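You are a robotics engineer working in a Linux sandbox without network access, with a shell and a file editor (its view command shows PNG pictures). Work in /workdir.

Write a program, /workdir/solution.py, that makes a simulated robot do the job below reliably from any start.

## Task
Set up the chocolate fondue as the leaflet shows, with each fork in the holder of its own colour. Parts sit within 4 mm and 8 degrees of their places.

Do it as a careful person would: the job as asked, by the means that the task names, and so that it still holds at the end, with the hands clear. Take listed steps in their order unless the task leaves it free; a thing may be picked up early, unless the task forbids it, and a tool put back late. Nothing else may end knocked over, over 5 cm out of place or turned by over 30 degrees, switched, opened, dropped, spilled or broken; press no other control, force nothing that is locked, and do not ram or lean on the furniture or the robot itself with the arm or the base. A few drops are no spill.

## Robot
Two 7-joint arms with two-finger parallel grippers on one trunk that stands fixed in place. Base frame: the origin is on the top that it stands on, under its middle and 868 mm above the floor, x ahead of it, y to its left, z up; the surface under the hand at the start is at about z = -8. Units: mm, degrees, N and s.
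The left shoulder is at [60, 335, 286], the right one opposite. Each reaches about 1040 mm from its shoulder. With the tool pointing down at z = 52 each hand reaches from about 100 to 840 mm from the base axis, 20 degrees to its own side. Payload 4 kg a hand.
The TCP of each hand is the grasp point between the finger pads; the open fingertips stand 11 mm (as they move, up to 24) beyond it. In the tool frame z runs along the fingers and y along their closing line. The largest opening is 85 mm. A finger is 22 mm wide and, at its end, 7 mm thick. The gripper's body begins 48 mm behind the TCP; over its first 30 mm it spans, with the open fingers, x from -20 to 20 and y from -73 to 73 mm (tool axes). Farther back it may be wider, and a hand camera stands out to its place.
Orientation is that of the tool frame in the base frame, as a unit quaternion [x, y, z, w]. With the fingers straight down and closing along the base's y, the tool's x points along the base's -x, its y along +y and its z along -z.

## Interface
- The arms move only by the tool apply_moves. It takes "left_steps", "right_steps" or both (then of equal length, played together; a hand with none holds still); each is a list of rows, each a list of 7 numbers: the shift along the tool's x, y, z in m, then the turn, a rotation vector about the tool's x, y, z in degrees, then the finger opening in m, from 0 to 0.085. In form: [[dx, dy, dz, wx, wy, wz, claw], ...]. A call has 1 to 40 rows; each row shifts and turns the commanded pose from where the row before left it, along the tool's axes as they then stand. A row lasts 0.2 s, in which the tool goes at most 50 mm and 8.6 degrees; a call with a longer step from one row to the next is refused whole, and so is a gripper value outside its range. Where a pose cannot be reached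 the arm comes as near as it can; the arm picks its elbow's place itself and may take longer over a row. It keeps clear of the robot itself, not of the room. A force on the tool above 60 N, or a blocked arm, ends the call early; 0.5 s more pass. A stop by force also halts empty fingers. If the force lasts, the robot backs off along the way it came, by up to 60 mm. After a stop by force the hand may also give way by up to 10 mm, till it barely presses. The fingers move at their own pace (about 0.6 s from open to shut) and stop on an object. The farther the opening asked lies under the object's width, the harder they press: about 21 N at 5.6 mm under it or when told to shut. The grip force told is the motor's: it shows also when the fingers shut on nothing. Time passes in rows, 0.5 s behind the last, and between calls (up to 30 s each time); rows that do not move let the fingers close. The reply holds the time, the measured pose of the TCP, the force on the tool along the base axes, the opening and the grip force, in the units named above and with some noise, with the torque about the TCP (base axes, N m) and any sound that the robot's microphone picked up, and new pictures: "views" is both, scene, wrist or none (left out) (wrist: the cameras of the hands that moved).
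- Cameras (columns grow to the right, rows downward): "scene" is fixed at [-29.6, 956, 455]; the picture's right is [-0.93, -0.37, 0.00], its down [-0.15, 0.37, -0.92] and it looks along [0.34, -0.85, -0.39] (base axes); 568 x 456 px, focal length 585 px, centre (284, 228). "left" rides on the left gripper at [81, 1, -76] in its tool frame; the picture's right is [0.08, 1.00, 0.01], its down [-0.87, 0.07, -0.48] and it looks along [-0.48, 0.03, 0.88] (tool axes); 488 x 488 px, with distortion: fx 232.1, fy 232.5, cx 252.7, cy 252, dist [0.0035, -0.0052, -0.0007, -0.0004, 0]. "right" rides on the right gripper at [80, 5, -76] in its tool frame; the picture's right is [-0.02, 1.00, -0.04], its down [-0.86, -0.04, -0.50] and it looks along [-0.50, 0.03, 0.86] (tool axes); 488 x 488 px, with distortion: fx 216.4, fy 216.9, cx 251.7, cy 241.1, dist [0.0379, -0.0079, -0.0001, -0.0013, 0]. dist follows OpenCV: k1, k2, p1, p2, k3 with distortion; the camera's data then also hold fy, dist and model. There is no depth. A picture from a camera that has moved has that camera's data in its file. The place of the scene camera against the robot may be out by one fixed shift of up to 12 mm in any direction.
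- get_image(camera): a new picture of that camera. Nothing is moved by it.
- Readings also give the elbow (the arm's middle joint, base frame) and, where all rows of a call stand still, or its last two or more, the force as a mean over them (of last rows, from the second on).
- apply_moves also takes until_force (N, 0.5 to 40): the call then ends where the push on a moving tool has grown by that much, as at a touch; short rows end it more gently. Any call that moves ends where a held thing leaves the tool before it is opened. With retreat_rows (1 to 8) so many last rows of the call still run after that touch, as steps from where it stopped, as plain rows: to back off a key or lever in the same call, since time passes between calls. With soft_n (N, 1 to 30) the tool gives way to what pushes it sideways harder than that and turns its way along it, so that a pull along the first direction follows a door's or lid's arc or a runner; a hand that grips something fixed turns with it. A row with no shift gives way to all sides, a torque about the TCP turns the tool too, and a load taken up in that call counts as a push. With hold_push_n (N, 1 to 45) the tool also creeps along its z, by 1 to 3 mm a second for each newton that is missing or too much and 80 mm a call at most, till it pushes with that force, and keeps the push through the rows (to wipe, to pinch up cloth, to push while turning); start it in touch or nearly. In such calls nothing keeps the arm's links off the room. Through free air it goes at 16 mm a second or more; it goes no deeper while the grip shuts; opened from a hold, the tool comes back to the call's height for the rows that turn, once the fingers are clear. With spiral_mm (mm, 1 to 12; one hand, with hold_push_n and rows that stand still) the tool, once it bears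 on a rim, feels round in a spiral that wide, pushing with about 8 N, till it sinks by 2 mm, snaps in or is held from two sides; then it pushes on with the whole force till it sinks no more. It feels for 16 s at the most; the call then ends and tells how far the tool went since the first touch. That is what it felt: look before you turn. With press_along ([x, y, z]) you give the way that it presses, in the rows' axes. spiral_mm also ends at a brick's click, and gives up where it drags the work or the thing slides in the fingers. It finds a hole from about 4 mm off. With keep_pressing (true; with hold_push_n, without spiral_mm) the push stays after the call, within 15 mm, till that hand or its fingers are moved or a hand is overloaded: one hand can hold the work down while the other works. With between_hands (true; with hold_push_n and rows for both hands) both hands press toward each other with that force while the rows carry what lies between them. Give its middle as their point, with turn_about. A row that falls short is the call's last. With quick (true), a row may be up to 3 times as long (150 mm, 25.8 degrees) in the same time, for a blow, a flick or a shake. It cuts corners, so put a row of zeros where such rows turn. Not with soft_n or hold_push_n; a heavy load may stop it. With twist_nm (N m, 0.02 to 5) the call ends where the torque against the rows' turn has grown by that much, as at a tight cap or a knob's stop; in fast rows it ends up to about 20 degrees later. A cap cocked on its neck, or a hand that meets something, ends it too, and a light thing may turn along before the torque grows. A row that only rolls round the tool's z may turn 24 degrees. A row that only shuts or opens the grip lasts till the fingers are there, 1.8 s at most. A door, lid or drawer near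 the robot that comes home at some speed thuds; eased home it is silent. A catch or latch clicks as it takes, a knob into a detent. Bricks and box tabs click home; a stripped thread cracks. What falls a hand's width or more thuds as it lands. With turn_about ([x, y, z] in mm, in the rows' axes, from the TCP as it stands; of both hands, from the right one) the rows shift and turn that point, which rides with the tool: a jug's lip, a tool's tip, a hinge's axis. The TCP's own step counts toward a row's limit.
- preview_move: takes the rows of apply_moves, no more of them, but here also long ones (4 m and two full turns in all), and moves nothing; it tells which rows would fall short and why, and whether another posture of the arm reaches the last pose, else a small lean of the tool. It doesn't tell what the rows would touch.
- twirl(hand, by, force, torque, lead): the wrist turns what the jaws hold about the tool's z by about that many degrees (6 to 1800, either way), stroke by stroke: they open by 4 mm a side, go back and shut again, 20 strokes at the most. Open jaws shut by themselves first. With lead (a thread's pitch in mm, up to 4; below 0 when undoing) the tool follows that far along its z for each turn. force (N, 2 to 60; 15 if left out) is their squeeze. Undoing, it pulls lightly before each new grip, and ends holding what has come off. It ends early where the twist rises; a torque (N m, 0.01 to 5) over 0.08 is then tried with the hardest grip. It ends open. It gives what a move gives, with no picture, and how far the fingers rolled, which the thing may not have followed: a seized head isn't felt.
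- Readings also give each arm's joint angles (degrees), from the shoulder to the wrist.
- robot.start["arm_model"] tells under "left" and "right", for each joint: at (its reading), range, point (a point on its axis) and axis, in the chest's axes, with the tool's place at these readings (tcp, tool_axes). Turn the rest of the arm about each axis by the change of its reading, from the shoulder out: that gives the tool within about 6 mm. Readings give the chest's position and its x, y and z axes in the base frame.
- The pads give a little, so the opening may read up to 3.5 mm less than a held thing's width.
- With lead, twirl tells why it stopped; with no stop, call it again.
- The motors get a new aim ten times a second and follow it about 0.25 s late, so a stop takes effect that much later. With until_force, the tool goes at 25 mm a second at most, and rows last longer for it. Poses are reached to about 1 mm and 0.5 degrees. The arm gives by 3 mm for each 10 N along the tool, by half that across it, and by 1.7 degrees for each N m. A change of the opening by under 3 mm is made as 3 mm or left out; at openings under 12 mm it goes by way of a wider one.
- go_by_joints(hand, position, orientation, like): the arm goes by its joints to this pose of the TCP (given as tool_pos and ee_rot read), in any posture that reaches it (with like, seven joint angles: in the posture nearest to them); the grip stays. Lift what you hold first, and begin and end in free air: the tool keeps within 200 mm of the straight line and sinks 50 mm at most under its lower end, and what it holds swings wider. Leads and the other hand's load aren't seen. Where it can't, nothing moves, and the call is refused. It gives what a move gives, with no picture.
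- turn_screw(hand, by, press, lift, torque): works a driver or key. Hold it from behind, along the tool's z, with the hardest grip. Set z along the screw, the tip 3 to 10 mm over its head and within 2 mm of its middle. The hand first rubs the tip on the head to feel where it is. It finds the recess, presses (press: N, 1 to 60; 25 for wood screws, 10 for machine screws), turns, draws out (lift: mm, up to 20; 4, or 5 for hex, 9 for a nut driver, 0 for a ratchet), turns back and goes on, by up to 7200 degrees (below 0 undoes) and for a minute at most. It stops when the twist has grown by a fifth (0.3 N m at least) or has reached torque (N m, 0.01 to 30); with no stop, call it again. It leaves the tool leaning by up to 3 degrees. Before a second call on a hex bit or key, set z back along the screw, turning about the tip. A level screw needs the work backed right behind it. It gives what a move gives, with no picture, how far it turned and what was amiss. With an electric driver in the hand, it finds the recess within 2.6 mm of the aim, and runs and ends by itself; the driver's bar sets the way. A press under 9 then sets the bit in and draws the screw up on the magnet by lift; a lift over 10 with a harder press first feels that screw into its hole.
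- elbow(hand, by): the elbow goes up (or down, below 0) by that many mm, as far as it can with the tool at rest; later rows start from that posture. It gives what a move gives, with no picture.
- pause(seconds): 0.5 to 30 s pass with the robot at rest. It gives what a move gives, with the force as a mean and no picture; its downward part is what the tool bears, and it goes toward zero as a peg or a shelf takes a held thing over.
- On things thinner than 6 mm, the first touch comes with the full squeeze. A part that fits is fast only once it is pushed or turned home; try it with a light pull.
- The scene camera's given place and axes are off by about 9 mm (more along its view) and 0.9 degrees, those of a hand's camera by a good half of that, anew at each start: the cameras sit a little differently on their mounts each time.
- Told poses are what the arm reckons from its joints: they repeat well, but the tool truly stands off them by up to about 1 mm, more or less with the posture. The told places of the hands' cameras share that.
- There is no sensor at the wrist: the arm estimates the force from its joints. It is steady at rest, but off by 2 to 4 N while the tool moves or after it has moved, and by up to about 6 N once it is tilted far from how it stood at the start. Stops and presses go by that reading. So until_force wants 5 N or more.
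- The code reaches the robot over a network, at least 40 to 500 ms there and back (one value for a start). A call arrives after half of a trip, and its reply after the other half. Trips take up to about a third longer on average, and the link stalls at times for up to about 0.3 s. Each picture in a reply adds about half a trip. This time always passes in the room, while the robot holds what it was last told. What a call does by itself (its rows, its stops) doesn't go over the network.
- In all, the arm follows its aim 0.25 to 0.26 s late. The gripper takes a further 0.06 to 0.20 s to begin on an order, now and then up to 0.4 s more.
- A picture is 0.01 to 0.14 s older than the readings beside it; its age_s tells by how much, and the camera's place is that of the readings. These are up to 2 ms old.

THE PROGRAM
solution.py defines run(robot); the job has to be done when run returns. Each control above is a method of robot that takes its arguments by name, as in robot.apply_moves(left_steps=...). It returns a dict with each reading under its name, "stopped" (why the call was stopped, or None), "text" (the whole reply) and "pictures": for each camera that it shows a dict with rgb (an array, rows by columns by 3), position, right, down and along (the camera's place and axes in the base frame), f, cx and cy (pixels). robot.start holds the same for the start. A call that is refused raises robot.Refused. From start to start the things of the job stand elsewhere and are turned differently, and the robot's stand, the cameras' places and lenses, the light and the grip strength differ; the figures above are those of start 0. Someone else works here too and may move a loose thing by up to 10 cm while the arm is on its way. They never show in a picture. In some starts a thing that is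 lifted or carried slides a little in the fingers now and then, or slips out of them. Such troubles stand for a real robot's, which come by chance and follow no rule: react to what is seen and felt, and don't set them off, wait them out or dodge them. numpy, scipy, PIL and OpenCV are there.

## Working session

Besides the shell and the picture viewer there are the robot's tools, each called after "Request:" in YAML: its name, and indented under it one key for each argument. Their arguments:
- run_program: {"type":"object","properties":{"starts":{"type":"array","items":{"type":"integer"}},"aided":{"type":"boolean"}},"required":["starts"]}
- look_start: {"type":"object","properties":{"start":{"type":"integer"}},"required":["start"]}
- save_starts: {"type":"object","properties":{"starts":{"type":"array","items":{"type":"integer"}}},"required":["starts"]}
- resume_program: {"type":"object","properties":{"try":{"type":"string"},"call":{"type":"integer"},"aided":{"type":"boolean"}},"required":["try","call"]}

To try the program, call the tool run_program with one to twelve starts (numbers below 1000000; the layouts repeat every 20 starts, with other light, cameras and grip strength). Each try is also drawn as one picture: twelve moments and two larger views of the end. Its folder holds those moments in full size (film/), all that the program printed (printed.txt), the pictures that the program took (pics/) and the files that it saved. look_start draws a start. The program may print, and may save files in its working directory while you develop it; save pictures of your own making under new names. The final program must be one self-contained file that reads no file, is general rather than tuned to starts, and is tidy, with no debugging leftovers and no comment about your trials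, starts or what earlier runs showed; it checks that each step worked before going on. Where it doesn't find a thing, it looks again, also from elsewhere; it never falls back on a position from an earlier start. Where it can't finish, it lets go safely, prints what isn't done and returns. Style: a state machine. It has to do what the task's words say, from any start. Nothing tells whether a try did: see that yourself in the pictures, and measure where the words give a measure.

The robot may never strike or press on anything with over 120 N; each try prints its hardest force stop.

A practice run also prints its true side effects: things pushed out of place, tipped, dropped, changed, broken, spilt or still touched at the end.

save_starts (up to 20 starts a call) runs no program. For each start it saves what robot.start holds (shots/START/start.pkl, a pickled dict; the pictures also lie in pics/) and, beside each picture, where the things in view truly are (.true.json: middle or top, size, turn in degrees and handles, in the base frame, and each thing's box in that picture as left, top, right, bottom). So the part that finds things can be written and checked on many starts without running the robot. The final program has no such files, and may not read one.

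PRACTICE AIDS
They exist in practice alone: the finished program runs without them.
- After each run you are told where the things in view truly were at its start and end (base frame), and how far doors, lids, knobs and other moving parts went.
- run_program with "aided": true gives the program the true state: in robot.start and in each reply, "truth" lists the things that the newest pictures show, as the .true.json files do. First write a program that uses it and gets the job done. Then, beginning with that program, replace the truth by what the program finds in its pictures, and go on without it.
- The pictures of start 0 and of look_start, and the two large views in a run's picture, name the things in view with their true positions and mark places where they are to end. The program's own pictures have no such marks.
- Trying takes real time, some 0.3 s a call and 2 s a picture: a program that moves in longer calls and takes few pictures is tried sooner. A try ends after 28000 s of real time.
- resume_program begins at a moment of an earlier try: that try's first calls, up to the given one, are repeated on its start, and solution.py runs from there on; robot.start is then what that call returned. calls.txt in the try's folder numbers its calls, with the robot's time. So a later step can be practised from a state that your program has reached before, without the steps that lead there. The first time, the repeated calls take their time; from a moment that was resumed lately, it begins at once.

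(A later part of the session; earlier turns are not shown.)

Request:
run_program:
  starts: [0,2,3]
  aided: true

```text
start 0: the program ran to its end; ended at 224 s after 76 calls; force stops 0; side effects: none; picture: runs/008_start0/film.png
truly, at the start (base frame, mm): burner cup middle [225.0, 268.0, 16.0], turned 160.0 degrees; fuel paste tub middle [269.0, 489.0, 20.0], turned 49.0 degrees; flame ring middle [203.0, 465.0, 13.0], turned -59.0 degrees; iron leg middle [261.0, 240.0, 53.0], turned -100.0 degrees; iron leg middle [313.0, 238.0, 53.0], turned -110.0 degrees; iron leg middle [378.0, 233.0, 53.0], turned -121.0 degrees; pot ring middle [318.0, 389.0, 19.0], turned 20.0 degrees; chocolate pot middle [452.0, -234.0, 37.0], turned 86.0 degrees; green dipping fork middle [241.0, -126.0, 80.0], turned 170.0 degrees; red dipping fork middle [244.0, -185.0, 80.0], turned -87.0 degrees; nutcracker lever middle [639.0, 396.0, 211.0], turned to -0.0 degrees (shut 0.0, open 62.0); citrus press lever middle [630.0, 646.0, 332.0], turned to -0.0 degrees (shut 0.0, open 65.0); granite base middle [283.0, 75.0, 32.0], turned -87.0 degrees; leaflet middle [586.0, 79.0, 124.0], turned -89.0 degrees; fondue board middle [303.0, 76.0, 17.0], turned -87.0 degrees; orange half middle [338.0, 599.0, 22.0], turned 93.0 degrees
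truly, at the end (base frame, mm): burner cup middle [225.0, 268.0, 16.0], turned 160.0 degrees; fuel paste tub middle [284.0, 75.0, 38.0], turned 76.0 degrees; flame ring middle [203.0, 465.0, 13.0], turned -59.0 degrees; iron leg middle [261.0, 240.0, 53.0], turned -100.0 degrees; iron leg middle [313.0, 238.0, 53.0], turned -110.0 degrees; iron leg middle [378.0, 233.0, 53.0], turned -121.0 degrees; pot ring middle [318.0, 389.0, 19.0], turned 20.0 degrees; chocolate pot middle [452.0, -234.0, 37.0], turned 86.0 degrees; green dipping fork middle [241.0, -125.0, 80.0], turned 170.0 degrees; red dipping fork middle [244.0, -185.0, 80.0], turned -87.0 degrees; orange half middle [338.0, 599.0, 22.0], turned 93.0 degrees; orange half middle [333.0, 678.0, 22.0], turned 93.0 degrees; juice glass middle [223.0, 582.0, 33.0], turned 93.0 degrees; juice glass middle [217.0, 682.0, 33.0], turned 93.0 degrees; breakfast board middle [334.0, 667.0, -2.0], turned 93.0 degrees; orange half middle [328.0, 757.0, 22.0], turned 93.0 degrees
truly, parts that move: nutcracker lever turns from 0 (shut) to 62 (open) degrees: -0 at the start, -0 to -0 on the way, -0 at the end; citrus press lever turns from 0 (shut) to 65 (open) degrees: -0 at the start, -0 to -0 on the way, -0 at the end
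^^^^^^^^^^^^^^^^^^^^^^^^^^^^^^^^^^^^^^^^^^^
  File "solution.py", line 765, in follow
    reply = self.link.call("apply_moves", **{f"{self.name}_steps": np.array(rows).tolist()},
                           views="none" if poses else views, **options)
  File "solution.py", line 1231, in _logged
    r=_call(self,control,**a); h=a.get('hand') or ('left' if 'left_steps' in a else 'right')
  File "solution.py", line 801, in call
    raise Trouble(f"the robot refused {control}: {refusal}") from None
<run_path>.Trouble: the robot refused apply_moves: row 1 steps farther than a row can; nothing moved

start 2: the program ran to its end; ended at 124 s after 41 calls; force stops 0; side effects: none; picture: runs/008_start2/film.png
truly, at the start (base frame, mm): burner cup middle [217.0, 314.0, 15.0], turned -118.0 degrees; fuel paste tub middle [254.0, 547.0, 19.0], turned 75.0 degrees; flame ring middle [225.0, 437.0, 12.0], turned -139.0 degrees; iron leg middle [268.0, 307.0, 51.0], turned 104.0 degrees; iron leg middle [339.0, 324.0, 51.0], turned -35.0 degrees; iron leg middle [375.0, 297.0, 51.0], turned 120.0 degrees; pot ring middle [347.0, 422.0, 18.0], turned -86.0 degrees; chocolate pot middle [397.0, -228.0, 36.0], turned 64.0 degrees; green dipping fork middle [256.0, -76.0, 78.0], turned -86.0 degrees; red dipping fork middle [260.0, -135.0, 78.0], turned -86.0 degrees; blue dipping fork middle [264.0, -193.0, 78.0], turned -86.0 degrees; yellow dipping fork middle [269.0, -252.0, 78.0], turned -86.0 degrees; granite base middle [296.0, 124.0, 31.0], turned -86.0 degrees; leaflet middle [579.0, 85.0, 123.0], turned -88.0 degrees; fondue board middle [315.0, 125.0, 16.0], turned -86.0 degrees; nutcracker lever middle [649.0, 450.0, 216.0], turned to -0.0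 degrees (shut 0.0, open 62.0)
truly, at the end (base frame, mm): burner cup middle [217.0, 314.0, 15.0], turned -118.0 degrees; fuel paste tub middle [254.0, 547.0, 19.0], turned 75.0 degrees; flame ring middle [225.0, 437.0, 12.0], turned -139.0 degrees; iron leg middle [268.0, 307.0, 51.0], turned 104.0 degrees; iron leg middle [339.0, 324.0, 51.0], turned -35.0 degrees; iron leg middle [375.0, 297.0, 51.0], turned 120.0 degrees; pot ring middle [347.0, 422.0, 18.0], turned -86.0 degrees; chocolate pot middle [397.0, -228.0, 36.0], turned 64.0 degrees; green dipping fork middle [256.0, -76.0, 78.0], turned -86.0 degrees; red dipping fork middle [260.0, -135.0, 78.0], turned -86.0 degrees; blue dipping fork middle [264.0, -193.0, 78.0], turned -86.0 degrees; yellow dipping fork middle [269.0, -252.0, 78.0], turned -86.0 degrees; granite base middle [296.0, 124.0, 31.0], turned -86.0 degrees; citrus press lever middle [631.0, 699.0, 315.0], turned to -0.0 degrees (shut 0.0, open 65.0); fondue board middle [315.0, 125.0, 16.0], turned -86.0 degrees; orange half middle [343.0, 649.0, 21.0], turned 94.0 degrees
truly, parts that move: nutcracker lever turns from 0 (shut) to 62 (open) degrees: -0 at the start, -0 to -0 on the way, -0 at the end; citrus press lever turns from 0 (shut) to 65 (open) degrees: -0 at the start, -0 to -0 on the way, -0 at the end; nut mill crank turns from 0 (shut) to 360 (open) degrees: 0 at the start, 0 to 0 on the way, 0 at the end
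^^^^^^^^^^^^^^^^^^^^^^^^^^^^^^^^^^^^^^^^^^^
  File "solution.py", line 765, in follow
    reply = self.link.call("apply_moves", **{f"{self.name}_steps": np.array(rows).tolist()},
                           views="none" if poses else views, **options)
  File "solution.py", line 1231, in _logged
    r=_call(self,control,**a); h=a.get('hand') or ('left' if 'left_steps' in a else 'right')
  File "solution.py", line 801, in call
    raise Trouble(f"the robot refused {control}: {refusal}") from None
<run_path>.Trouble: the robot refused apply_moves: row 1 steps farther than a row can; nothing moved

start 3: the program ran to its end; ended at 624 s after 184 calls; force stops 0; side effects: none; picture: runs/008_start3/film.png
truly, at the start (base frame, mm): burner cup middle [209.0, 231.0, 17.0], turned -128.0 degrees; fuel paste tub middle [234.0, 310.0, 20.0], turned 6.0 degrees; flame ring middle [174.0, 390.0, 13.0], turned 96.0 degrees; iron leg middle [291.0, 194.0, 52.0], turned 72.0 degrees; iron leg middle [316.0, 217.0, 52.0], turned 25.0 degrees; iron leg middle [375.0, 201.0, 52.0], turned -176.0 degrees; pot ring middle [345.0, 306.0, 19.0], turned -97.0 degrees; chocolate pot middle [332.0, -297.0, 36.0], turned -121.0 degrees; green dipping fork middle [227.0, -159.0, 78.0], turned -88.0 degrees; red dipping fork middle [229.0, -216.0, 78.0], turned -88.0 degrees; blue dipping fork middle [232.0, -273.0, 78.0], turned -88.0 degrees; yellow dipping fork middle [234.0, -329.0, 78.0], turned -88.0 degrees; nutcracker lever middle [632.0, 345.0, 207.0], turned to -0.0 degrees (shut 0.0, open 62.0); leaflet middle [580.0, -3.0, 126.0], turned -83.0 degrees; granite base middle [272.0, 31.0, 32.0], turned -88.0 degrees; fondue board middle [291.0, 32.0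, 18.0], turned -88.0 degrees
truly, at the end (base frame, mm): burner cup middle [272.0, 32.0, 34.0], turned -111.0 degrees; fuel paste tub middle [271.0, 31.0, 41.0], turned -53.0 degrees; flame ring middle [174.0, 390.0, 13.0], turned 96.0 degrees; iron leg middle [331.0, 34.0, 69.0], turned 29.0 degrees; iron leg middle [241.0, 81.0, 69.0], turned 13.0 degrees; iron leg middle [245.0, -20.0, 69.0], turned 156.0 degrees; pot ring middle [268.0, 40.0, 108.0], turned 32.0 degrees; chocolate pot middle [273.0, 5.0, 131.0], turned -89.0 degrees; green dipping fork middle [235.0, -78.0, 95.0], turned 125.0 degrees; red dipping fork middle [307.0, 137.0, 95.0], turned -45.0 degrees; blue dipping fork middle [316.0, -76.0, 95.0], turned -131.0 degrees; yellow dipping fork middle [226.0, 137.0, 95.0], turned 96.0 degrees; citrus press lever middle [631.0, 595.0, 338.0], turned to -0.0 degrees (shut 0.0, open 65.0); orange half middle [334.0, 633.0, 24.0], turned 92.0 degrees; orange half middle [337.0, 554.0, 24.0], turned 92.0 degrees; juice glass middle [218.0, 640.0, 36.0], turned 92.0 degrees
truly, parts that move: nutcracker lever turns from 0 (shut) to 62 (open) degrees: -0 at the start, -0 to -0 on the way, -0 at the end; citrus press lever turns from 0 (shut) to 65 (open) degrees: -0 at the start, -0 to -0 on the way, -0 at the end; oat flaker crank turns from 0 (shut) to 360 (open) degrees: 0 at the start, 0 to 0 on the way, 0 at the end
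```

```bash
cd /workdir && cut -c1-190 runs/008_start3/log.txt | grep -v "^  loose" | head -150; echo; tail -32 runs/008_start2/log.txt | cut -c1-200 | head -16
```

```text
==  find_base t=0.0
==  measure_base t=19.6
  base [272.2 31.7 21.7] lean 0.0 yaw -87.8 0.9589 [0.89 -4.91 -2.45 -0.42 -0.46 0.21]
==  survey t=52.7
==  measure_base t=84.9
  base [272.2 31.5 21.7] lean 0.0 yaw -87.9 0.959 [1.11 1.39 -3.43 -0.15 -0.35 -0.03]
==  survey t=112.8
== burner cup approach t=133.1
  #41 elbow 0 by p [250.1 -434.8 240.5] a [-89.8 -10.0 -0.1] F [2.2 0.1 1.1] gap 85.3 gf 0.0 j [18 -8 53 125 -2 65 126]  
     TEXT right hand out of reach, approached as far as the arm can: row 1
  #42 apply 36 p [208.9 231.1 76.3] a [-82.6 0.6 -0.7] F [0.6 0.1 2.7] gap 70.5 gf 0.0 j [68 51 -13 73 11 58 15]  PIC
     TRUE burner cup [209.0, 231.0, 17.0] z [4.0, 29.0] tilt 0 yaw -128.0
   fit burner cup sup 0.82 n 114 d [-0.1 -0.2 0.0] rot [-0.0 -0.1 0.0] -> [208.5 230.8 4.3] lean 0.8 yaw -0.0
  plan [-83 0 -1] open 73 cost 10.2 place [272.2 31.5 21.7] lean 0.0 yaw 17.1
== burner cup grasp t=148.0
  #43 apply 2 p [208.9 231.3 76.7] a [-82.6 0.5 -0.6] F [0.6 0.1 2.6] gap 73.3 gf 0.1 j [68 51 -13 73 11 58 15]  
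  #44 apply 10 until_force p [208.7 230.5 33.5] a [-82.6 0.6 -0.7] F [0.6 1.5 1.0] gap 73.3 gf 0.1 j [68 54 -12 75 12 53 14]  PIC
     TRUE burner cup [209.0, 231.0, 17.0] z [4.0, 29.0] tilt 0 yaw -128.0
  #45 apply 2 p [208.7 230.7 33.8] a [-82.6 0.4 -0.7] F [0.5 1.5 1.3] gap 47.6 gf 21.8 j [68 54 -12 75 12 53 14]  
  #46 apply 1 p [208.7 230.7 33.8] a [-82.6 0.5 -0.6] F [0.5 1.4 1.3] gap 47.6 gf 21.9 j [68 54 -12 75 12 53 14]  PIC
     TRUE burner cup [209.0, 231.0, 17.0] z [4.0, 29.0] tilt 0 yaw -128.0
== burner cup lift t=156.3
  #47 apply 9 p [208.6 230.7 83.3] a [-82.6 0.4 -0.7] F [2.1 -0.4 -1.8] gap 47.6 gf 21.6 j [68 50 -13 73 12 59 15]  PIC
     TRUE burner cup [209.0, 231.0, 66.0] z [54.0, 79.0] tilt 0 yaw -128.0
   fit burner cup sup 0.89 n 66 d [0.1 -1.1 0.0] rot [-1.0 -0.5 0.0] -> [208.5 229.8 53.9] lean 1.5 yaw 0.0
== burner cup carry t=159.3
  #48 apply 15 p [273.0 31.2 81.1] a [-65.2 0.3 -0.1] F [0.3 0.8 1.8] gap 47.6 gf 21.4 j [47 34 -18 109 16 39 40]  PIC
     TRUE burner cup [273.0, 31.0, 64.0] z [52.0, 77.0] tilt 1 yaw -111.0
   fit burner cup sup 0.81 n 64 d [0.2 -0.3 1.3] rot [-0.6 -0.5 0.0] -> [273.2 31.2 53.0] lean 1.0 yaw 17.4
   base seen ('[0.17 -0.19 0.06]', np.float64(-0.03))
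== burner cup seat t=163.6
  #49 apply 4 until_force p [272.5 31.0 59.9] a [-65.3 -0.1 0.1] F [0.9 0.3 1.6] gap 47.6 gf 22.2 j [48 37 -17 110 17 35 39]  
  #50 apply 9 until_force p [272.0 31.2 50.6] a [-65.8 -0.1 0.1] F [1.2 -0.2 2.4] gap 47.6 gf 21.5 j [48 38 -16 111 18 34 38] STOP stopped in row 8 (right hand): the force on the tool change
     TRUE burner cup [272.0, 31.0, 34.0] z [21.0, 46.0] tilt 0 yaw -111.0
  part rel target [-0.2 0.4 -0.6] lean 0.1 yaw -0.2
== burner cup release t=168.6
  #51 apply 2 p [272.2 31.4 50.6] a [-65.8 -0.2 0.1] F [1.2 0.2 2.5] gap 60.8 gf 0.0 j [48 38 -16 111 18 34 38]  
  #52 apply 8 p [271.9 31.0 121.4] a [-65.8 -0.2 0.1] F [-0.8 0.9 -0.9] gap 60.8 gf 0.1 j [45 30 -20 107 14 45 42]  PIC
     TRUE burner cup [272.0, 32.0, 34.0] z [21.0, 46.0] tilt 0 yaw -111.0
== fuel tub approach t=173.3
  #53 apply 23 p [233.1 310.6 86.1] a [-194.9 0.5 -0.1] F [1.1 -0.1 2.4] gap 69.9 gf 0.1 j [79 60 12 48 -11 72 -84]  PIC
     TRUE fuel paste tub [234.0, 310.0, 20.0] z [4.0, 36.0] tilt 0 yaw 6.0
   fit fuel tub sup 0.71 n 89 d [-0.5 -0.0 -0.0] rot [-0.0 0.0 0.0] -> [232.9 310.0 4.5] lean 0.7 yaw 0.0
  plan [-195 1 0] open 63 cost 12.3 place [272.2 31.5 24.1] lean 0.0 yaw -57.9
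== fuel tub grasp t=182.9
  #54 apply 2 p [233.1 310.6 86.3] a [-194.9 0.5 -0.1] F [1.0 -0.2 2.4] gap 64.0 gf 0.1 j [79 60 12 48 -11 72 -84]  
  #55 apply 10 until_force p [234.0 308.7 45.6] a [-194.9 1.0 0.1] F [0.4 -0.4 2.9] gap 64.0 gf 0.0 j [78 63 11 51 -12 68 -84]  PIC
     TRUE fuel paste tub [234.0, 310.0, 20.0] z [4.0, 36.0] tilt 0 yaw 6.0
  #56 apply 2 p [233.7 308.8 46.1] a [-194.9 1.0 0.1] F [0.3 -0.2 2.5] gap 39.5 gf 21.9 j [78 63 11 51 -12 67 -84]  
  #57 apply 1 p [233.9 308.8 46.1] a [-194.9 1.0 0.1] F [0.3 -0.5 2.6] gap 39.5 gf 21.9 j [78 63 11 51 -12 67 -84]  PIC
     TRUE fuel paste tub [233.0, 309.0, 20.0] z [4.0, 37.0] tilt 0 yaw 5.0
== fuel tub lift t=191.4
  #58 apply 9 p [233.5 309.5 95.4] a [-194.9 1.0 0.1] F [-0.3 0.1 -2.1] gap 39.5 gf 21.4 j [78 60 11 48 -11 73 -84]  PIC
     TRUE fuel paste tub [233.0, 310.0, 70.0] z [54.0, 86.0] tilt 0 yaw 5.0
   fit fuel tub sup 0.88 n 52 d [-0.9 -0.8 -0.4] rot [0.1 0.4 0.0] -> [231.6 309.9 53.3] lean 1.2 yaw 0.0
== fuel tub carry t=194.4
  #59 apply 20 p [271.5 29.9 114.6] a [-252.8 -0.1 -0.1] F [0.8 -0.5 0.3] gap 39.5 gf 21.9 j [78 30 26 109 -18 45 -114]  PIC
     TRUE fuel paste tub [272.0, 31.0, 89.0] z [72.0, 105.0] tilt 1 yaw -52.0
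   fit fuel tub sup 0.90 n 50 d [-0.9 0.5 -0.4] rot [0.3 -0.4 -0.0] -> [271.5 31.1 72.5] lean 0.7 yaw -57.8
   base seen ('[-0.16 -0.08 -0.07]', np.float64(0.0))
== fuel tub seat t=199.8
  #60 apply 4 until_force p [271.2 30.9 92.3] a [-252.8 0.5 0.3] F [1.4 0.1 1.4] gap 39.5 gf 21.6 j [76 33 25 110 -21 42 -112]  
  #61 apply 18 until_force p [271.2 30.7 68.7] a [-252.8 0.5 0.2] F [2.0 -0.9 2.3] gap 39.5 gf 21.7 j [75 35 23 111 -22 38 -111] STOP stopped in row 16 (right hand): the force on the tool ch
     TRUE fuel paste tub [271.0, 32.0, 43.0] z [27.0, 59.0] tilt 0 yaw -52.0
  part rel target [-0.4 -0.0 3.0] lean 0.3 yaw 0.1
== fuel tub release t=206.4
  #62 apply 2 p [271.3 30.6 68.6] a [-252.8 0.5 0.2] F [2.3 -0.9 1.5] gap 51.5 gf 0.1 j [75 35 23 111 -22 38 -111]  
  #63 apply 8 p [270.7 31.0 138.6] a [-252.8 0.5 0.2] F [2.1 -0.4 -2.3] gap 51.5 gf 0.0 j [78 28 27 107 -17 49 -115]  PIC
     TRUE fuel paste tub [271.0, 31.0, 41.0] z [25.0, 57.0] tilt 0 yaw -53.0
== flame ring approach t=211.2
  #64 apply 26 p [197.9 304.2 137.8] a [-136.0 -7.5 0.2] F [1.0 -0.5 -0.8] gap 70.5 gf 0.1 j [58 64 -63 59 61 80 -65]  PIC
     TEXT right hand out of reach, approached as far as the arm can: row 17 (row 17: the arm would meet the other arm; short by 18.0 mm and 7.0 degrees)
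     TRUE flame ring [174.0, 390.0, 13.0] z [4.0, 22.0] tilt 0 yaw 96.0
   fit flame ring sup 0.92 n 88 d [0.0 0.5 0.0] rot [-0.0 0.0 0.0] -> [174.0 390.6 4.3] lean 0.1 yaw 5.8
  plan [-99 -10 0] open 78 cost 10.8 place [272.2 31.5 44.7] lean 0.0 yaw 92.1
== flame ring grasp t=219.5
  #65 apply 2 p [198.1 304.0 137.9] a [-136.0 -7.5 0.2] F [1.0 -0.5 -0.8] gap 77.5 gf 0.1 j [57 64 -63 59 61 80 -65]  
  #66 apply 29 until_force p [184.5 352.6 76.6] a [-115.4 -8.7 0.4] F [0.2 -0.2 1.2] gap 77.2 gf 0.1 j [61 73 -67 53 69 77 -45]  PIC
     TEXT right hand out of reach, approached as far as the arm can: row 17 (row 17: the arm would meet the robot's body; short by 5.0 mm and 1.0 degrees)
     TRUE flame ring [174.0, 390.0, 13.0] z [4.0, 22.0] tilt 0 yaw 96.0
  #67 apply 2 p [184.6 352.5 76.9] a [-115.4 -8.7 0.4] F [0.2 -0.2 1.2] gap 45.2 gf 0.1 j [61 73 -67 53 69 77 -45]  
  #68 apply 1 p [184.5 352.5 76.9] a [-115.4 -8.7 0.4] F [0.3 -0.2 1.1] gap 45.2 gf 0.0 j [61 73 -67 53 69 77 -45]  PIC
     TRUE flame ring [174.0, 390.0, 13.0] z [4.0, 22.0] tilt 0 yaw 96.0
== flame ring lift t=229.0
  #69 apply 9 p [184.6 352.5 76.9] a [-115.4 -8.7 0.4] F [0.3 -0.2 1.1] gap 45.2 gf 0.1 j [61 73 -67 53 69 77 -45]  PIC
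     TEXT right hand out of reach, approached as far as the arm can: row 1 (row 1: the arm would meet the other arm; short by 7.0 mm and 0.0 degrees)
     TRUE flame ring [174.0, 390.0, 13.0] z [4.0, 22.0] tilt 0 yaw 96.0
   fit flame ring sup 0.79 n 89 d [-1.0 -0.6 -0.9] rot [-0.2 0.9 0.0] -> [173.1 390.0 3.4] lean 0.9 yaw 5.9
== flame ring carry t=230.4
  #70 elbow 0 by p [184.5 352.6 76.9] a [-115.4 -8.7 0.4] F [0.1 -0.1 1.1] gap 45.2 gf 0.1 j [61 73 -67 53 69 77 -45]  
     TEXT right hand out of reach, approached as far as the arm can: row 1
  #71 apply 20 p [184.6 352.5 76.9] a [-115.4 -8.7 0.4] F [0.1 -0.1 1.0] gap 45.2 gf 0.1 j [61 73 -67 53 69 77 -45]  PIC
     TEXT right hand out of reach, approached as far as the arm can: row 1 (row 1: the arm would meet the other arm; short by 20.0 mm and 0.0 degrees)
     TRUE flame ring [174.0, 390.0, 13.0] z [4.0, 22.0] tilt 0 yaw 96.0
   fit flame ring sup 0.83 n 89 d [-0.9 -0.5 -0.9] rot [-0.1 0.7 0.0] -> [173.2 390.1 3.4] lean 0.6 yaw 5.9
   base seen None
== flame ring seat t=233.3
  #72 apply 36 until_force p [313.4 40.2 133.2] a [-28.6 -8.7 0.5] F [0.9 0.5 -0.9] gap 45.2 gf 0.1 j [9 71 -94 99 65 84 43]  
  #73 apply 13 until_force p [310.1 39.8 112.3] a [-29.1 -9.0 0.1] F [1.1 0.6 0.3] gap 45.2 gf 0.2 j [9 73 -92 100 67 82 42]  PIC
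     TRUE flame ring [174.0, 390.0, 13.0] z [4.0, 22.0] tilt 0 yaw 96.0
  part rel target [0.2 1.2 -4.7] lean 0.3 yaw -0.0
== flame ring release t=252.0
  #74 apply 2 p [310.2 39.9 112.4] a [-29.1 -9.0 0.1] F [1.2 0.6 0.3] gap 65.3 gf 0.0 j [9 73 -92 100 67 82 42]  
  #75 apply 8 p [310.2 40.0 182.5] a [-29.1 -9.0 0.1] F [-0.3 -0.1 -1.4] gap 65.3 gf 0.1 j [9 67 -97 95 60 88 45]  PIC
     TRUE flame ring [174.0, 390.0, 13.0] z [4.0, 22.0] tilt 0 yaw 96.0
== leg 1 approach t=256.8
  #76 elbow 0 by p [309.8 40.4 182.3] a [-29.0 -8.9 0.1] F [2.0 0.2 1.2] gap 65.3 gf 0.0 j [51 27 2 97 -11 59 108]  
     TEXT right hand out of reach, approached as far as the arm can: row 1
  #77 apply 30 p [375.2 200.8 152.9] a [-225.0 -0.4 0.2] F [1.7 0.2 1.5] gap 70.5 gf 0.1 j [79 55 50 60 -39 80 -82]  PIC
     TRUE iron leg [375.0, 201.0, 52.0] z [4.0, 99.0] tilt 0 yaw -176.0
   fit leg sup 0.83 n 71 d [-1.1 0.9 -0.0] rot [0.1 0.0 0.0] -> [373.7 201.5 6.1] lean 0.5 yaw -0.0
  plan [-225 -0 0] open 38 cost 8.8 place [244.8 -20.2 22.7] lean 0.0 yaw -27.9
== leg 1 grasp t=273.8
  #78 apply 2 p [375.1 200.8 153.1] a [-225.0 -0.3 0.2] F [1.6 0.2 1.4] gap 38.5 gf 0.1 j [79 55 50 60 -39 80 -82]  
  #79 apply 16 until_force p [373.6 202.0 82.0] a [-225.0 -0.3 0.2] F [1.4 -1.3 2.8] gap 38.5 gf 0.2 j [80 60 47 65 -41 72 -81]  PIC
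     TRUE iron leg [375.0, 201.0, 52.0] z [4.0, 99.0] tilt 0 yaw -176.0
  #80 apply 2 p [373.6 202.1 82.3] a [-225.0 -0.3 0.2] F [1.5 -1.2 2.9] gap 14.0 gf 14.3 j [80 60 47 65 -41 72 -81]  
  #81 apply 1 p [373.6 202.1 82.3] a [-225.0 -0.3 0.2] F [1.5 -1.1 2.9] gap 14.0 gf 14.1 j [80 60 47 65 -41 72 -81]  PIC
     TRUE iron leg [375.0, 201.0, 52.0] z [4.0, 99.0] tilt 0 yaw -176.0
== leg 1 lift t=283.2
  #82 apply 9 p [373.4 202.4 131.7] a [-225.0 -0.3 0.2] F [0.1 2.3 -0.8] gap 14.0 gf 14.0 j [80 57 50 62 -40 78 -82]  PIC
     TRUE iron leg [375.0, 201.0, 101.0] z [54.0, 148.0] tilt 0 yaw -176.0
   fit leg sup 0.89 n 38 d [0.1 0.3 -0.5] rot [0.3 0.2 -0.0] -> [373.5 202.0 55.0] lean 0.2 yaw -0.0
== leg 1 carry t=286.3
  #83 apply 16 p [244.3 -20.4 138.9] a [-253.0 -0.3 -0.1] F [0.5 0.0 0.5] gap 14.0 gf 14.6 j [105 32 64 118 -36 53 -94]  PIC
     TRUE iron leg [245.0, -22.0, 108.0] z [61.0, 156.0] tilt 0 yaw 156.0
   fit leg sup 0.76 n 38 d [0.2 -0.2 -0.2] rot [-0.7 0.0 -0.0] -> [244.7 -21.1 62.6] lean 1.1 yaw -28.0
   base seen ('[-0.11 0.14 0.10]', np.float64(-0.01))
== leg 1 seat t=290.8
  #84 apply 4 until_force p [244.5 -19.8 116.2] a [-252.9 -0.1 -0.2] F [1.1 -0.4 1.5] gap 14.0 gf 14.8 j [102 34 62 120 -40 50 -90]  
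  #85 apply 13 until_force p [245.0 -18.8 99.2] a [-252.9 0.2 0.3] F [0.9 0.1 1.8] gap 14.0 gf 14.6 j [100 36 59 121 -43 48 -87] STOP stopped in row 12 (right hand): the force on the tool ch
     TRUE iron leg [245.0, -20.0, 69.0] z [21.0, 116.0] tilt 0 yaw 156.0
  part rel target [-0.8 1.1 0.3] lean 0.4 yaw 0.0
== leg 1 release t=296.6
  #86 apply 2 p [245.0 -18.7 99.1] a [-252.9 0.1 0.2] F [0.9 0.4 1.6] gap 26.5 gf 0.1 j [100 36 59 121 -43 48 -87]  
  #87 apply 8 p [245.2 -19.6 169.4] a [-252.9 0.2 0.3] F [1.6 0.7 -1.4] gap 26.5 gf 0.1 j [107 28 67 116 -32 57 -96]  PIC
     TRUE iron leg [245.0, -20.0, 69.0] z [21.0, 116.0] tilt 0 yaw 156.0
== leg 2 approach t=301.3
  #88 elbow 0 by p [245.3 -19.7 169.3] a [-252.9 0.2 0.1] F [0.2 0.5 0.3] gap 26.5 gf 0.1 j [93 21 44 115 -19 51 -111]  
     TEXT right hand out of reach, approached as far as the arm can: row 1
  #89 apply 19 p [289.5 194.3 153.2] a [-135.0 -5.2 -0.1] F [1.0 -0.3 1.3] gap 70.7 gf 0.1 j [73 40 10 79 -6 57 -18]  PIC
     TRUE iron leg [291.0, 194.0, 52.0] z [4.0, 99.0] tilt 0 yaw 72.0
   fit leg sup 0.99 n 74 d [-1.1 -0.4 -0.1] rot [0.0 0.2 -0.0] -> [289.8 194.2 5.3] lean 0.2 yaw -0.0
  plan [-135 -5 -0] open 38 cost 9.7 place [330.7 33.7 22.7] lean 0.0 yaw -42.9
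== leg 2 grasp t=311.8
  #90 apply 2 p [289.5 194.3 153.4] a [-135.0 -5.2 -0.1] F [0.8 -0.2 1.2] gap 38.7 gf 0.2 j [73 40 10 79 -6 57 -18]  
  #91 apply 16 until_force p [288.2 193.3 81.9] a [-134.9 -4.8 -0.4] F [0.2 -0.2 1.7] gap 38.7 gf 0.1 j [72 45 9 83 -6 48 -17]  PIC
     TRUE iron leg [291.0, 194.0, 52.0] z [4.0, 99.0] tilt 0 yaw 72.0
  #92 apply 2 p [288.5 193.3 82.4] a [-135.0 -4.8 -0.2] F [0.7 -0.9 2.2] gap 14.0 gf 16.9 j [72 45 9 83 -6 48 -17]  
  #93 apply 1 p [288.4 193.4 82.4] a [-135.0 -4.8 -0.2] F [0.7 -0.6 2.0] gap 14.0 gf 16.9 j [72 45 9 83 -6 48 -17]  PIC

  #38 apply 36 p [214.7 303.6 243.1] a [-16.3 4.5 -0.7] F [-0.3 -1.1 -0.3] gap 69.9 gf 0.0 j [77 55 -4 31 8 96 85]  PIC
     TEXT right hand out of reach, approached as far as the arm can: row 27 (row 27: the arm would meet the other arm; short by 11.0 mm and 1.0 degrees)
     TRUE burner cup [217.0, 314.0, 15.0] z [2.0, 28.0] tilt 0 yaw -118.0
   fit burner cup sup 0.84 n 121 d [-0.5 0.2 0.0] rot [0.0 -0.1 0.0] -> [215.8 314.3 1.0] lean 0.9 yaw 0.0
  plan [-15 5 -1] open 75 cost 12.1 place [295.4 123.8 19.8] lean 0.0 yaw -70.9
== burner cup grasp t=120.9
  #39 apply 2 p [214.8 303.6 243.4] a [-15.8 4.5 -0.8] F [-0.3 -0.8 -0.6] gap 75.2 gf 0.1 j [77 55 -5 31 8 95 85]  
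  #40 apply 40 until_force p [214.9 303.7 240.4] a [-15.8 4.5 -0.8] F [-0.1 -0.2 -0.6] gap 75.2 gf 0.0 j [77 55 -5 31 8 95 85]  
     TEXT right hand out of reach, approached as far as the arm can: row 2 (row 2: the arm would meet the other arm; short by 5.0 mm and 0.0 degrees)
Traceback (most recent call last):
  File "solution.py", line 1274, in run
    try: job.run()
         ~~~~~~~^^
  File "solution.py", line 1052, in run
    state = state()
  File "solution.py", line 1252, in g
```

View /workdir/runs/008_start3/film.png

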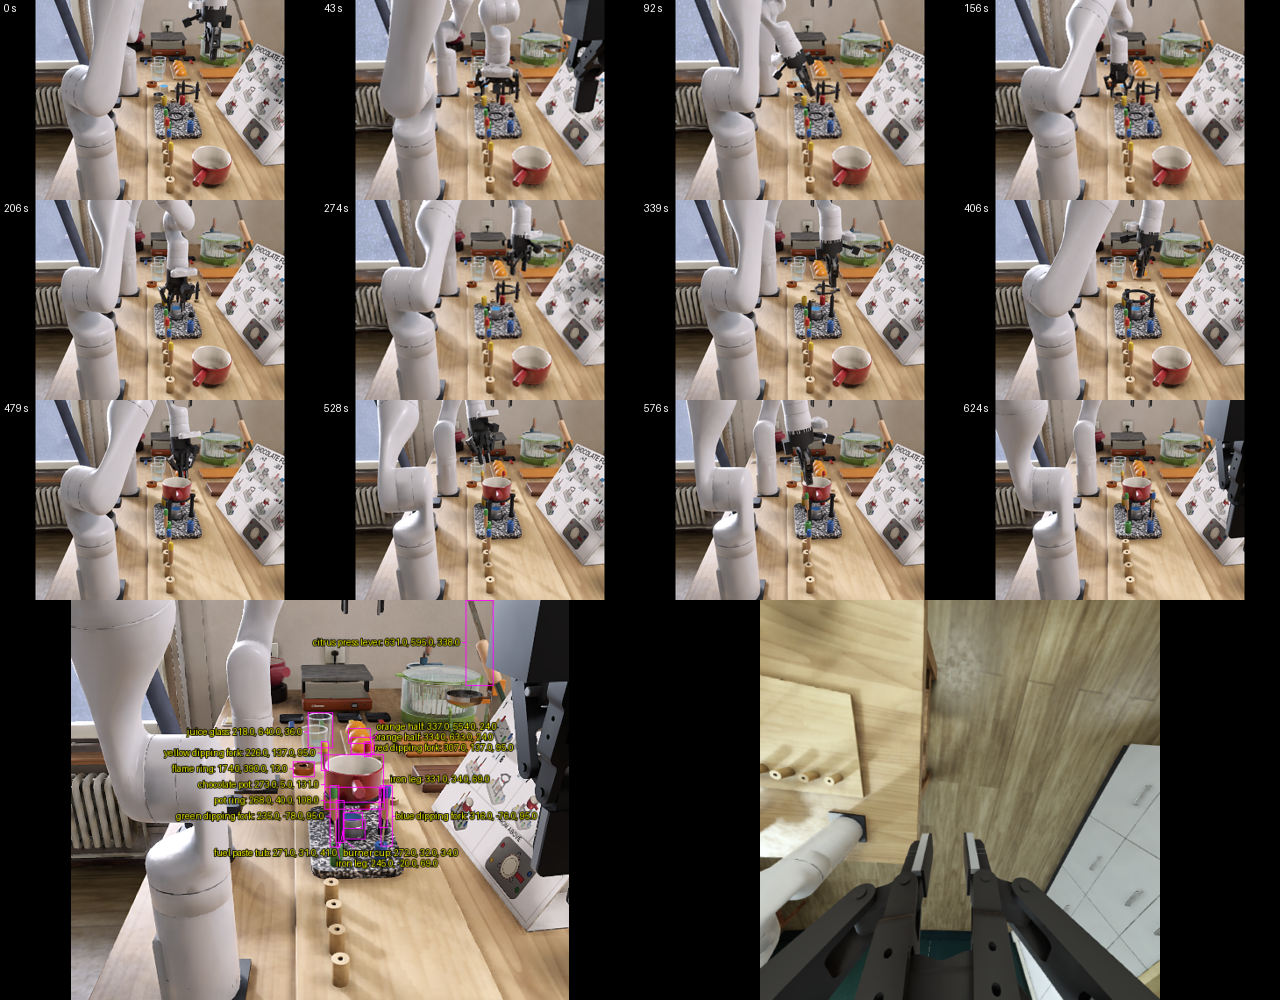

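```bash
cd /workdir && ls && wc -l src/* dev.py && cat src/10_head.py src/20_geom.py src/30_view.py
```

```text
base.pkl
body.py
build.sh
cal.pkl
col.pkl
core.py
data.py
dev.py
dims.py
fits.pkl
fx.pkl
lib0.py
m2.py
m3.py
m4.py
m5.py
meas.pkl
meas.py
mont.py
off.py
pics
runs
shots
solution.py
src
start0
sv.py
t1.py
t10.py
t2.py
t3.py
t4.py
t5.py
t6.py
t7.py
t8.py
t9.py
truth.pkl
tt.py
v
vis0.py
w13.pkl
   13 src/10_head.py
  136 src/20_geom.py
   79 src/30_view.py
  129 src/35_kit.py
  209 src/40_fit.py
  111 src/45_calib.py
  113 src/50_arm.py
  136 src/60_plan.py
   76 src/70_scene.py
  200 src/80_task.py
   56 dev.py
 1258 total
"""Sets up the chocolate fondue as its leaflet shows.

Order: burner cup, fuel tub, flame ring, three legs, pot ring, pot, four forks.
All positions come from the hand cameras, which are first calibrated on the
speckles of the granite base.  A state machine then takes each part through
find, grasp, carry, seat, release and verify.  Units: mm, degrees, N.
"""
from dataclasses import dataclass, field, replace

import cv2
import numpy as np
from scipy.optimize import least_squares
from scipy.spatial.transform import Rotation
# ---------------------------------------------------------------- geometry

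UP = np.array([0.0, 0.0, 1.0])
DOWN = np.diag([-1.0, 1.0, -1.0])


def turn(vector):
    """Rotation matrix of a rotation vector in degrees."""
    return cv2.Rodrigues(np.radians(np.asarray(vector, float)))[0]


def spin(yaw):
    return turn([0, 0, yaw])


def rotvec(R):
    return Rotation.from_matrix(R).as_rotvec(degrees=True)


def frame(yaw, tilt=0.0, roll=0.0):
    """Tool axes: fingers down, turned by yaw; a negative tilt raises the camera."""
    return spin(yaw) @ turn([0, -tilt, 0]) @ turn([roll, 0, 0]) @ DOWN


def angles(R, near=0.0):
    """Inverse of frame(), with the yaw unwrapped toward `near`."""
    M = R @ DOWN
    yaw = np.degrees(np.arctan2(M[1, 0], M[0, 0]))
    return np.array([near + wrap(yaw - near), np.degrees(np.arcsin(M[2, 0])),
                     np.degrees(np.arctan2(M[2, 1], M[2, 2]))])


def wrap(angle, period=360.0):
    return (angle + period / 2) % period - period / 2


def norm(v):
    return np.linalg.norm(v, axis=-1)


def unit(v):
    return v / np.maximum(norm(v), 1e-9)[..., None]


def polar(radius, angle, z=0.0):
    a = np.radians(angle)
    return np.stack(np.broadcast_arrays(radius * np.cos(a), radius * np.sin(a), z), -1)


def around(count):
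    return np.arange(count) * 360.0 / count


@dataclass
class Pose:
    p: np.ndarray
    R: np.ndarray = field(default_factory=lambda: np.eye(3))

    def __call__(self, points):
        return np.asarray(points, float) @ self.R.T + self.p

    def __matmul__(self, other):
        return Pose(self(other.p), self.R @ other.R)

    def inverse(self):
        return Pose(-self.R.T @ self.p, self.R.T)

    def moved(self, shift):
        return Pose(self.p + shift, self.R)

    def nudged(self, x):
        """Shifted by x[:3] and turned about its origin by x[3:], in outer axes."""
        return Pose(self.p + x[:3], turn(x[3:]) @ self.R)

    @property
    def axis(self):
        return self.R[:, 2]

    @property
    def lean(self):
        return np.degrees(np.arccos(np.clip(self.R[2, 2], -1, 1)))

    @property
    def yaw(self):
        return np.degrees(np.arctan2(self.R[1, 0] - self.R[0, 1], self.R[0, 0] + self.R[1, 1]))


def grid(pose, half_x, half_y, step):
    """Points on the xy plane of a pose, laid out as a picture."""
    x, y = np.meshgrid(np.arange(-half_x, half_x + 1e-6, step), np.arange(-half_y, half_y + 1e-6, step))
    return pose(np.stack([x, y, 0 * x], -1))


# ---------------------------------------------------------------- the hand

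CAMERA_IN_TOOL = np.array([80.0, 0.0, -76.0])
PAD_HALF_WIDTH = 11.0


def tip_reach(gap):
    """How far the fingertips stand beyond the TCP at this opening."""
    return 11 + 57 * (np.sqrt(1 - ((gap / 2 - 6) / 57) ** 2) - 0.768)


def prism(half_width, corners, step=6.0):
    """Points on a plate with these corners in the yz plane, reaching `half_width` to either side in x."""
    corners = np.array(corners, float)
    rim = np.concatenate([np.linspace(a, b, int(norm(b - a) / step) + 1, endpoint=False)
                          for a, b in zip(corners, np.roll(corners, -1, 0))])
    return np.array([[x, y, z] for x in np.linspace(-half_width, half_width, int(2 * half_width / step) + 2)
                     for y, z in rim])


def box(low, high, step=9.0):
    """Points on the surface of a box."""
    axes = [np.linspace(a, b, int((b - a) / step) + 2) for a, b in zip(low, high)]
    points = np.stack(np.meshgrid(*axes), -1).reshape(-1, 3)
    return points[((points == low) | (points == high)).any(1)]


def finger_bodies(gap):
    """The two pads, then the links behind them, each as points in tool axes."""
    g, t = gap / 2, tip_reach(gap)
    crank = np.radians(33) - np.arcsin((g - 6) / 57)
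    y, z = 31 + 32 * np.cos(crank), -83 + 32 * np.sin(crank)
    one_side = [prism(PAD_HALF_WIDTH, [(g, t), (g + 7.5, t), (g + 14, t - 32), (g, t - 38)]),
                prism(13.5, [(g + 2, t - 38), (g + 14, t - 32), (g + 31, t - 46), (g + 31, t - 57), (g + 2, t - 52)]),
                prism(13.5, [(g + 31, t - 48), (y + 7, z + 2), (y, z - 7), (g + 20, t - 55)]),
                prism(19.5, [(g + 2, t - 42), (g + 12, t - 42), (20, -78), (8, -72)])]
    return [body * (1, side, 1) for body in one_side for side in (1, -1)]


PALM = [box((-20, -38, -78), (20, 38, -52)),
        np.concatenate([polar(r, around(28), z) for z in range(-140, -77, 10) for r in (38, 29)])]
BEHIND_PALM = [box((-60, -20, -120), (-38, 20, -85)), box((66, -16, -125), (100, 20, -70)),
               box((-46, -46, -330), (46, 46, -138), 20), box((46, -46, -170), (82, 46, -138), 15)]
# ---------------------------------------------------------------- pictures

class View:
    """A picture of a hand camera, with its lens and its place."""

    def __init__(self, picture, tool, gap):
        self.rgb = np.asarray(picture["rgb"], np.float32)
        self.tool, self.gap = tool, gap
        axes = np.array([picture["right"], picture["down"], picture["along"]]).T
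        self.told = Pose(np.array(picture["position"], float), Rotation.from_matrix(axes).as_matrix())
        self.focal = np.array([picture["f"], picture.get("fy", picture["f"])])
        self.centre = np.array([picture["cx"], picture["cy"]]) - 0.5
        self.dist = np.array(picture.get("dist", np.zeros(5)), float)
        self.size = np.array(self.rgb.shape[1::-1])
        self.adjust(np.zeros(6), np.ones(3))

    def mount(self, correction):
        self.pose = self.told @ Pose(correction[:3], turn(correction[3:]))

    def adjust(self, correction, white):
        """Applies the camera's calibration: its true mounting and its white balance."""
        self.mount(correction)
        self.colour = self.rgb * np.float32(white)
        self.grey = self.colour.mean(2)
        self.clear = 1 - self.cover([self.tool(body) for body in finger_bodies(self.gap) + PALM], 4)

    def cover(self, bodies, margin):
        """Mask of the pixels behind some convex bodies, each given by its points."""
        mask = np.zeros(self.rgb.shape[:2], np.uint8)
        for points in bodies:
            local = (points - self.pose.p) @ self.pose.R
            points = points[local[:, 2] > 0.35 * norm(local[:, :2])]
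            if len(points) > 2:
                cv2.fillConvexPoly(mask, cv2.convexHull(np.round(self.project(points)).astype(np.int32)), 1)
        return cv2.dilate(mask, np.ones((2 * margin + 1,) * 2, np.uint8)).astype(np.float32)

    def distort(self, x, y):
        k1, k2, p1, p2, k3 = self.dist
        r2 = np.minimum(x * x + y * y, 3.0)
        gain = 1 + r2 * (k1 + r2 * (k2 + r2 * k3))
        return np.stack([x * gain + 2 * p1 * x * y + p2 * (r2 + 2 * x * x),
                         y * gain + p1 * (r2 + 2 * y * y) + 2 * p2 * x * y], -1)

    def project(self, points):
        local = (points - self.pose.p) @ self.pose.R
        depth = np.maximum(local[..., 2], 0.1 * norm(local) + 1e-6)
        return self.distort(local[..., 0] / depth, local[..., 1] / depth) * self.focal + self.centre

    def rays(self, pixels):
        """Lines of sight through pixels, in camera axes."""
        seen = (pixels - self.centre) / self.focal
        ideal = seen.copy()
        for _ in range(6):
            ideal += seen - self.distort(ideal[..., 0], ideal[..., 1])
        return np.concatenate([ideal, np.ones(ideal.shape[:-1] + (1,))], -1)

    def on_level(self, rays, z):
        d = rays @ self.pose.R.T
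        return self.pose.p + d * ((z - self.pose.p[2]) / d[..., 2])[..., None]

    def sample(self, image, points):
        return lookup(image, self.project(points))


def lookup(image, pixels):
    """Values of an image at an array of pixel positions; zero outside it."""
    flat = np.float32(pixels).reshape(-1, 2)
    padded = np.zeros((len(flat) // 1024 + 1, 1024, 2), np.float32)
    padded.reshape(-1, 2)[:len(flat)] = flat
    values = cv2.remap(image, padded, None, cv2.INTER_LINEAR)
    return values.reshape((-1,) + image.shape[2:])[:len(flat)].reshape(pixels.shape[:-1] + image.shape[2:])


def blur(image, sigma):
    return cv2.GaussianBlur(image, (0, 0), sigma)


def ramp(value, low, high):
    return np.clip((value - low) / (high - low), 0, 1)
```

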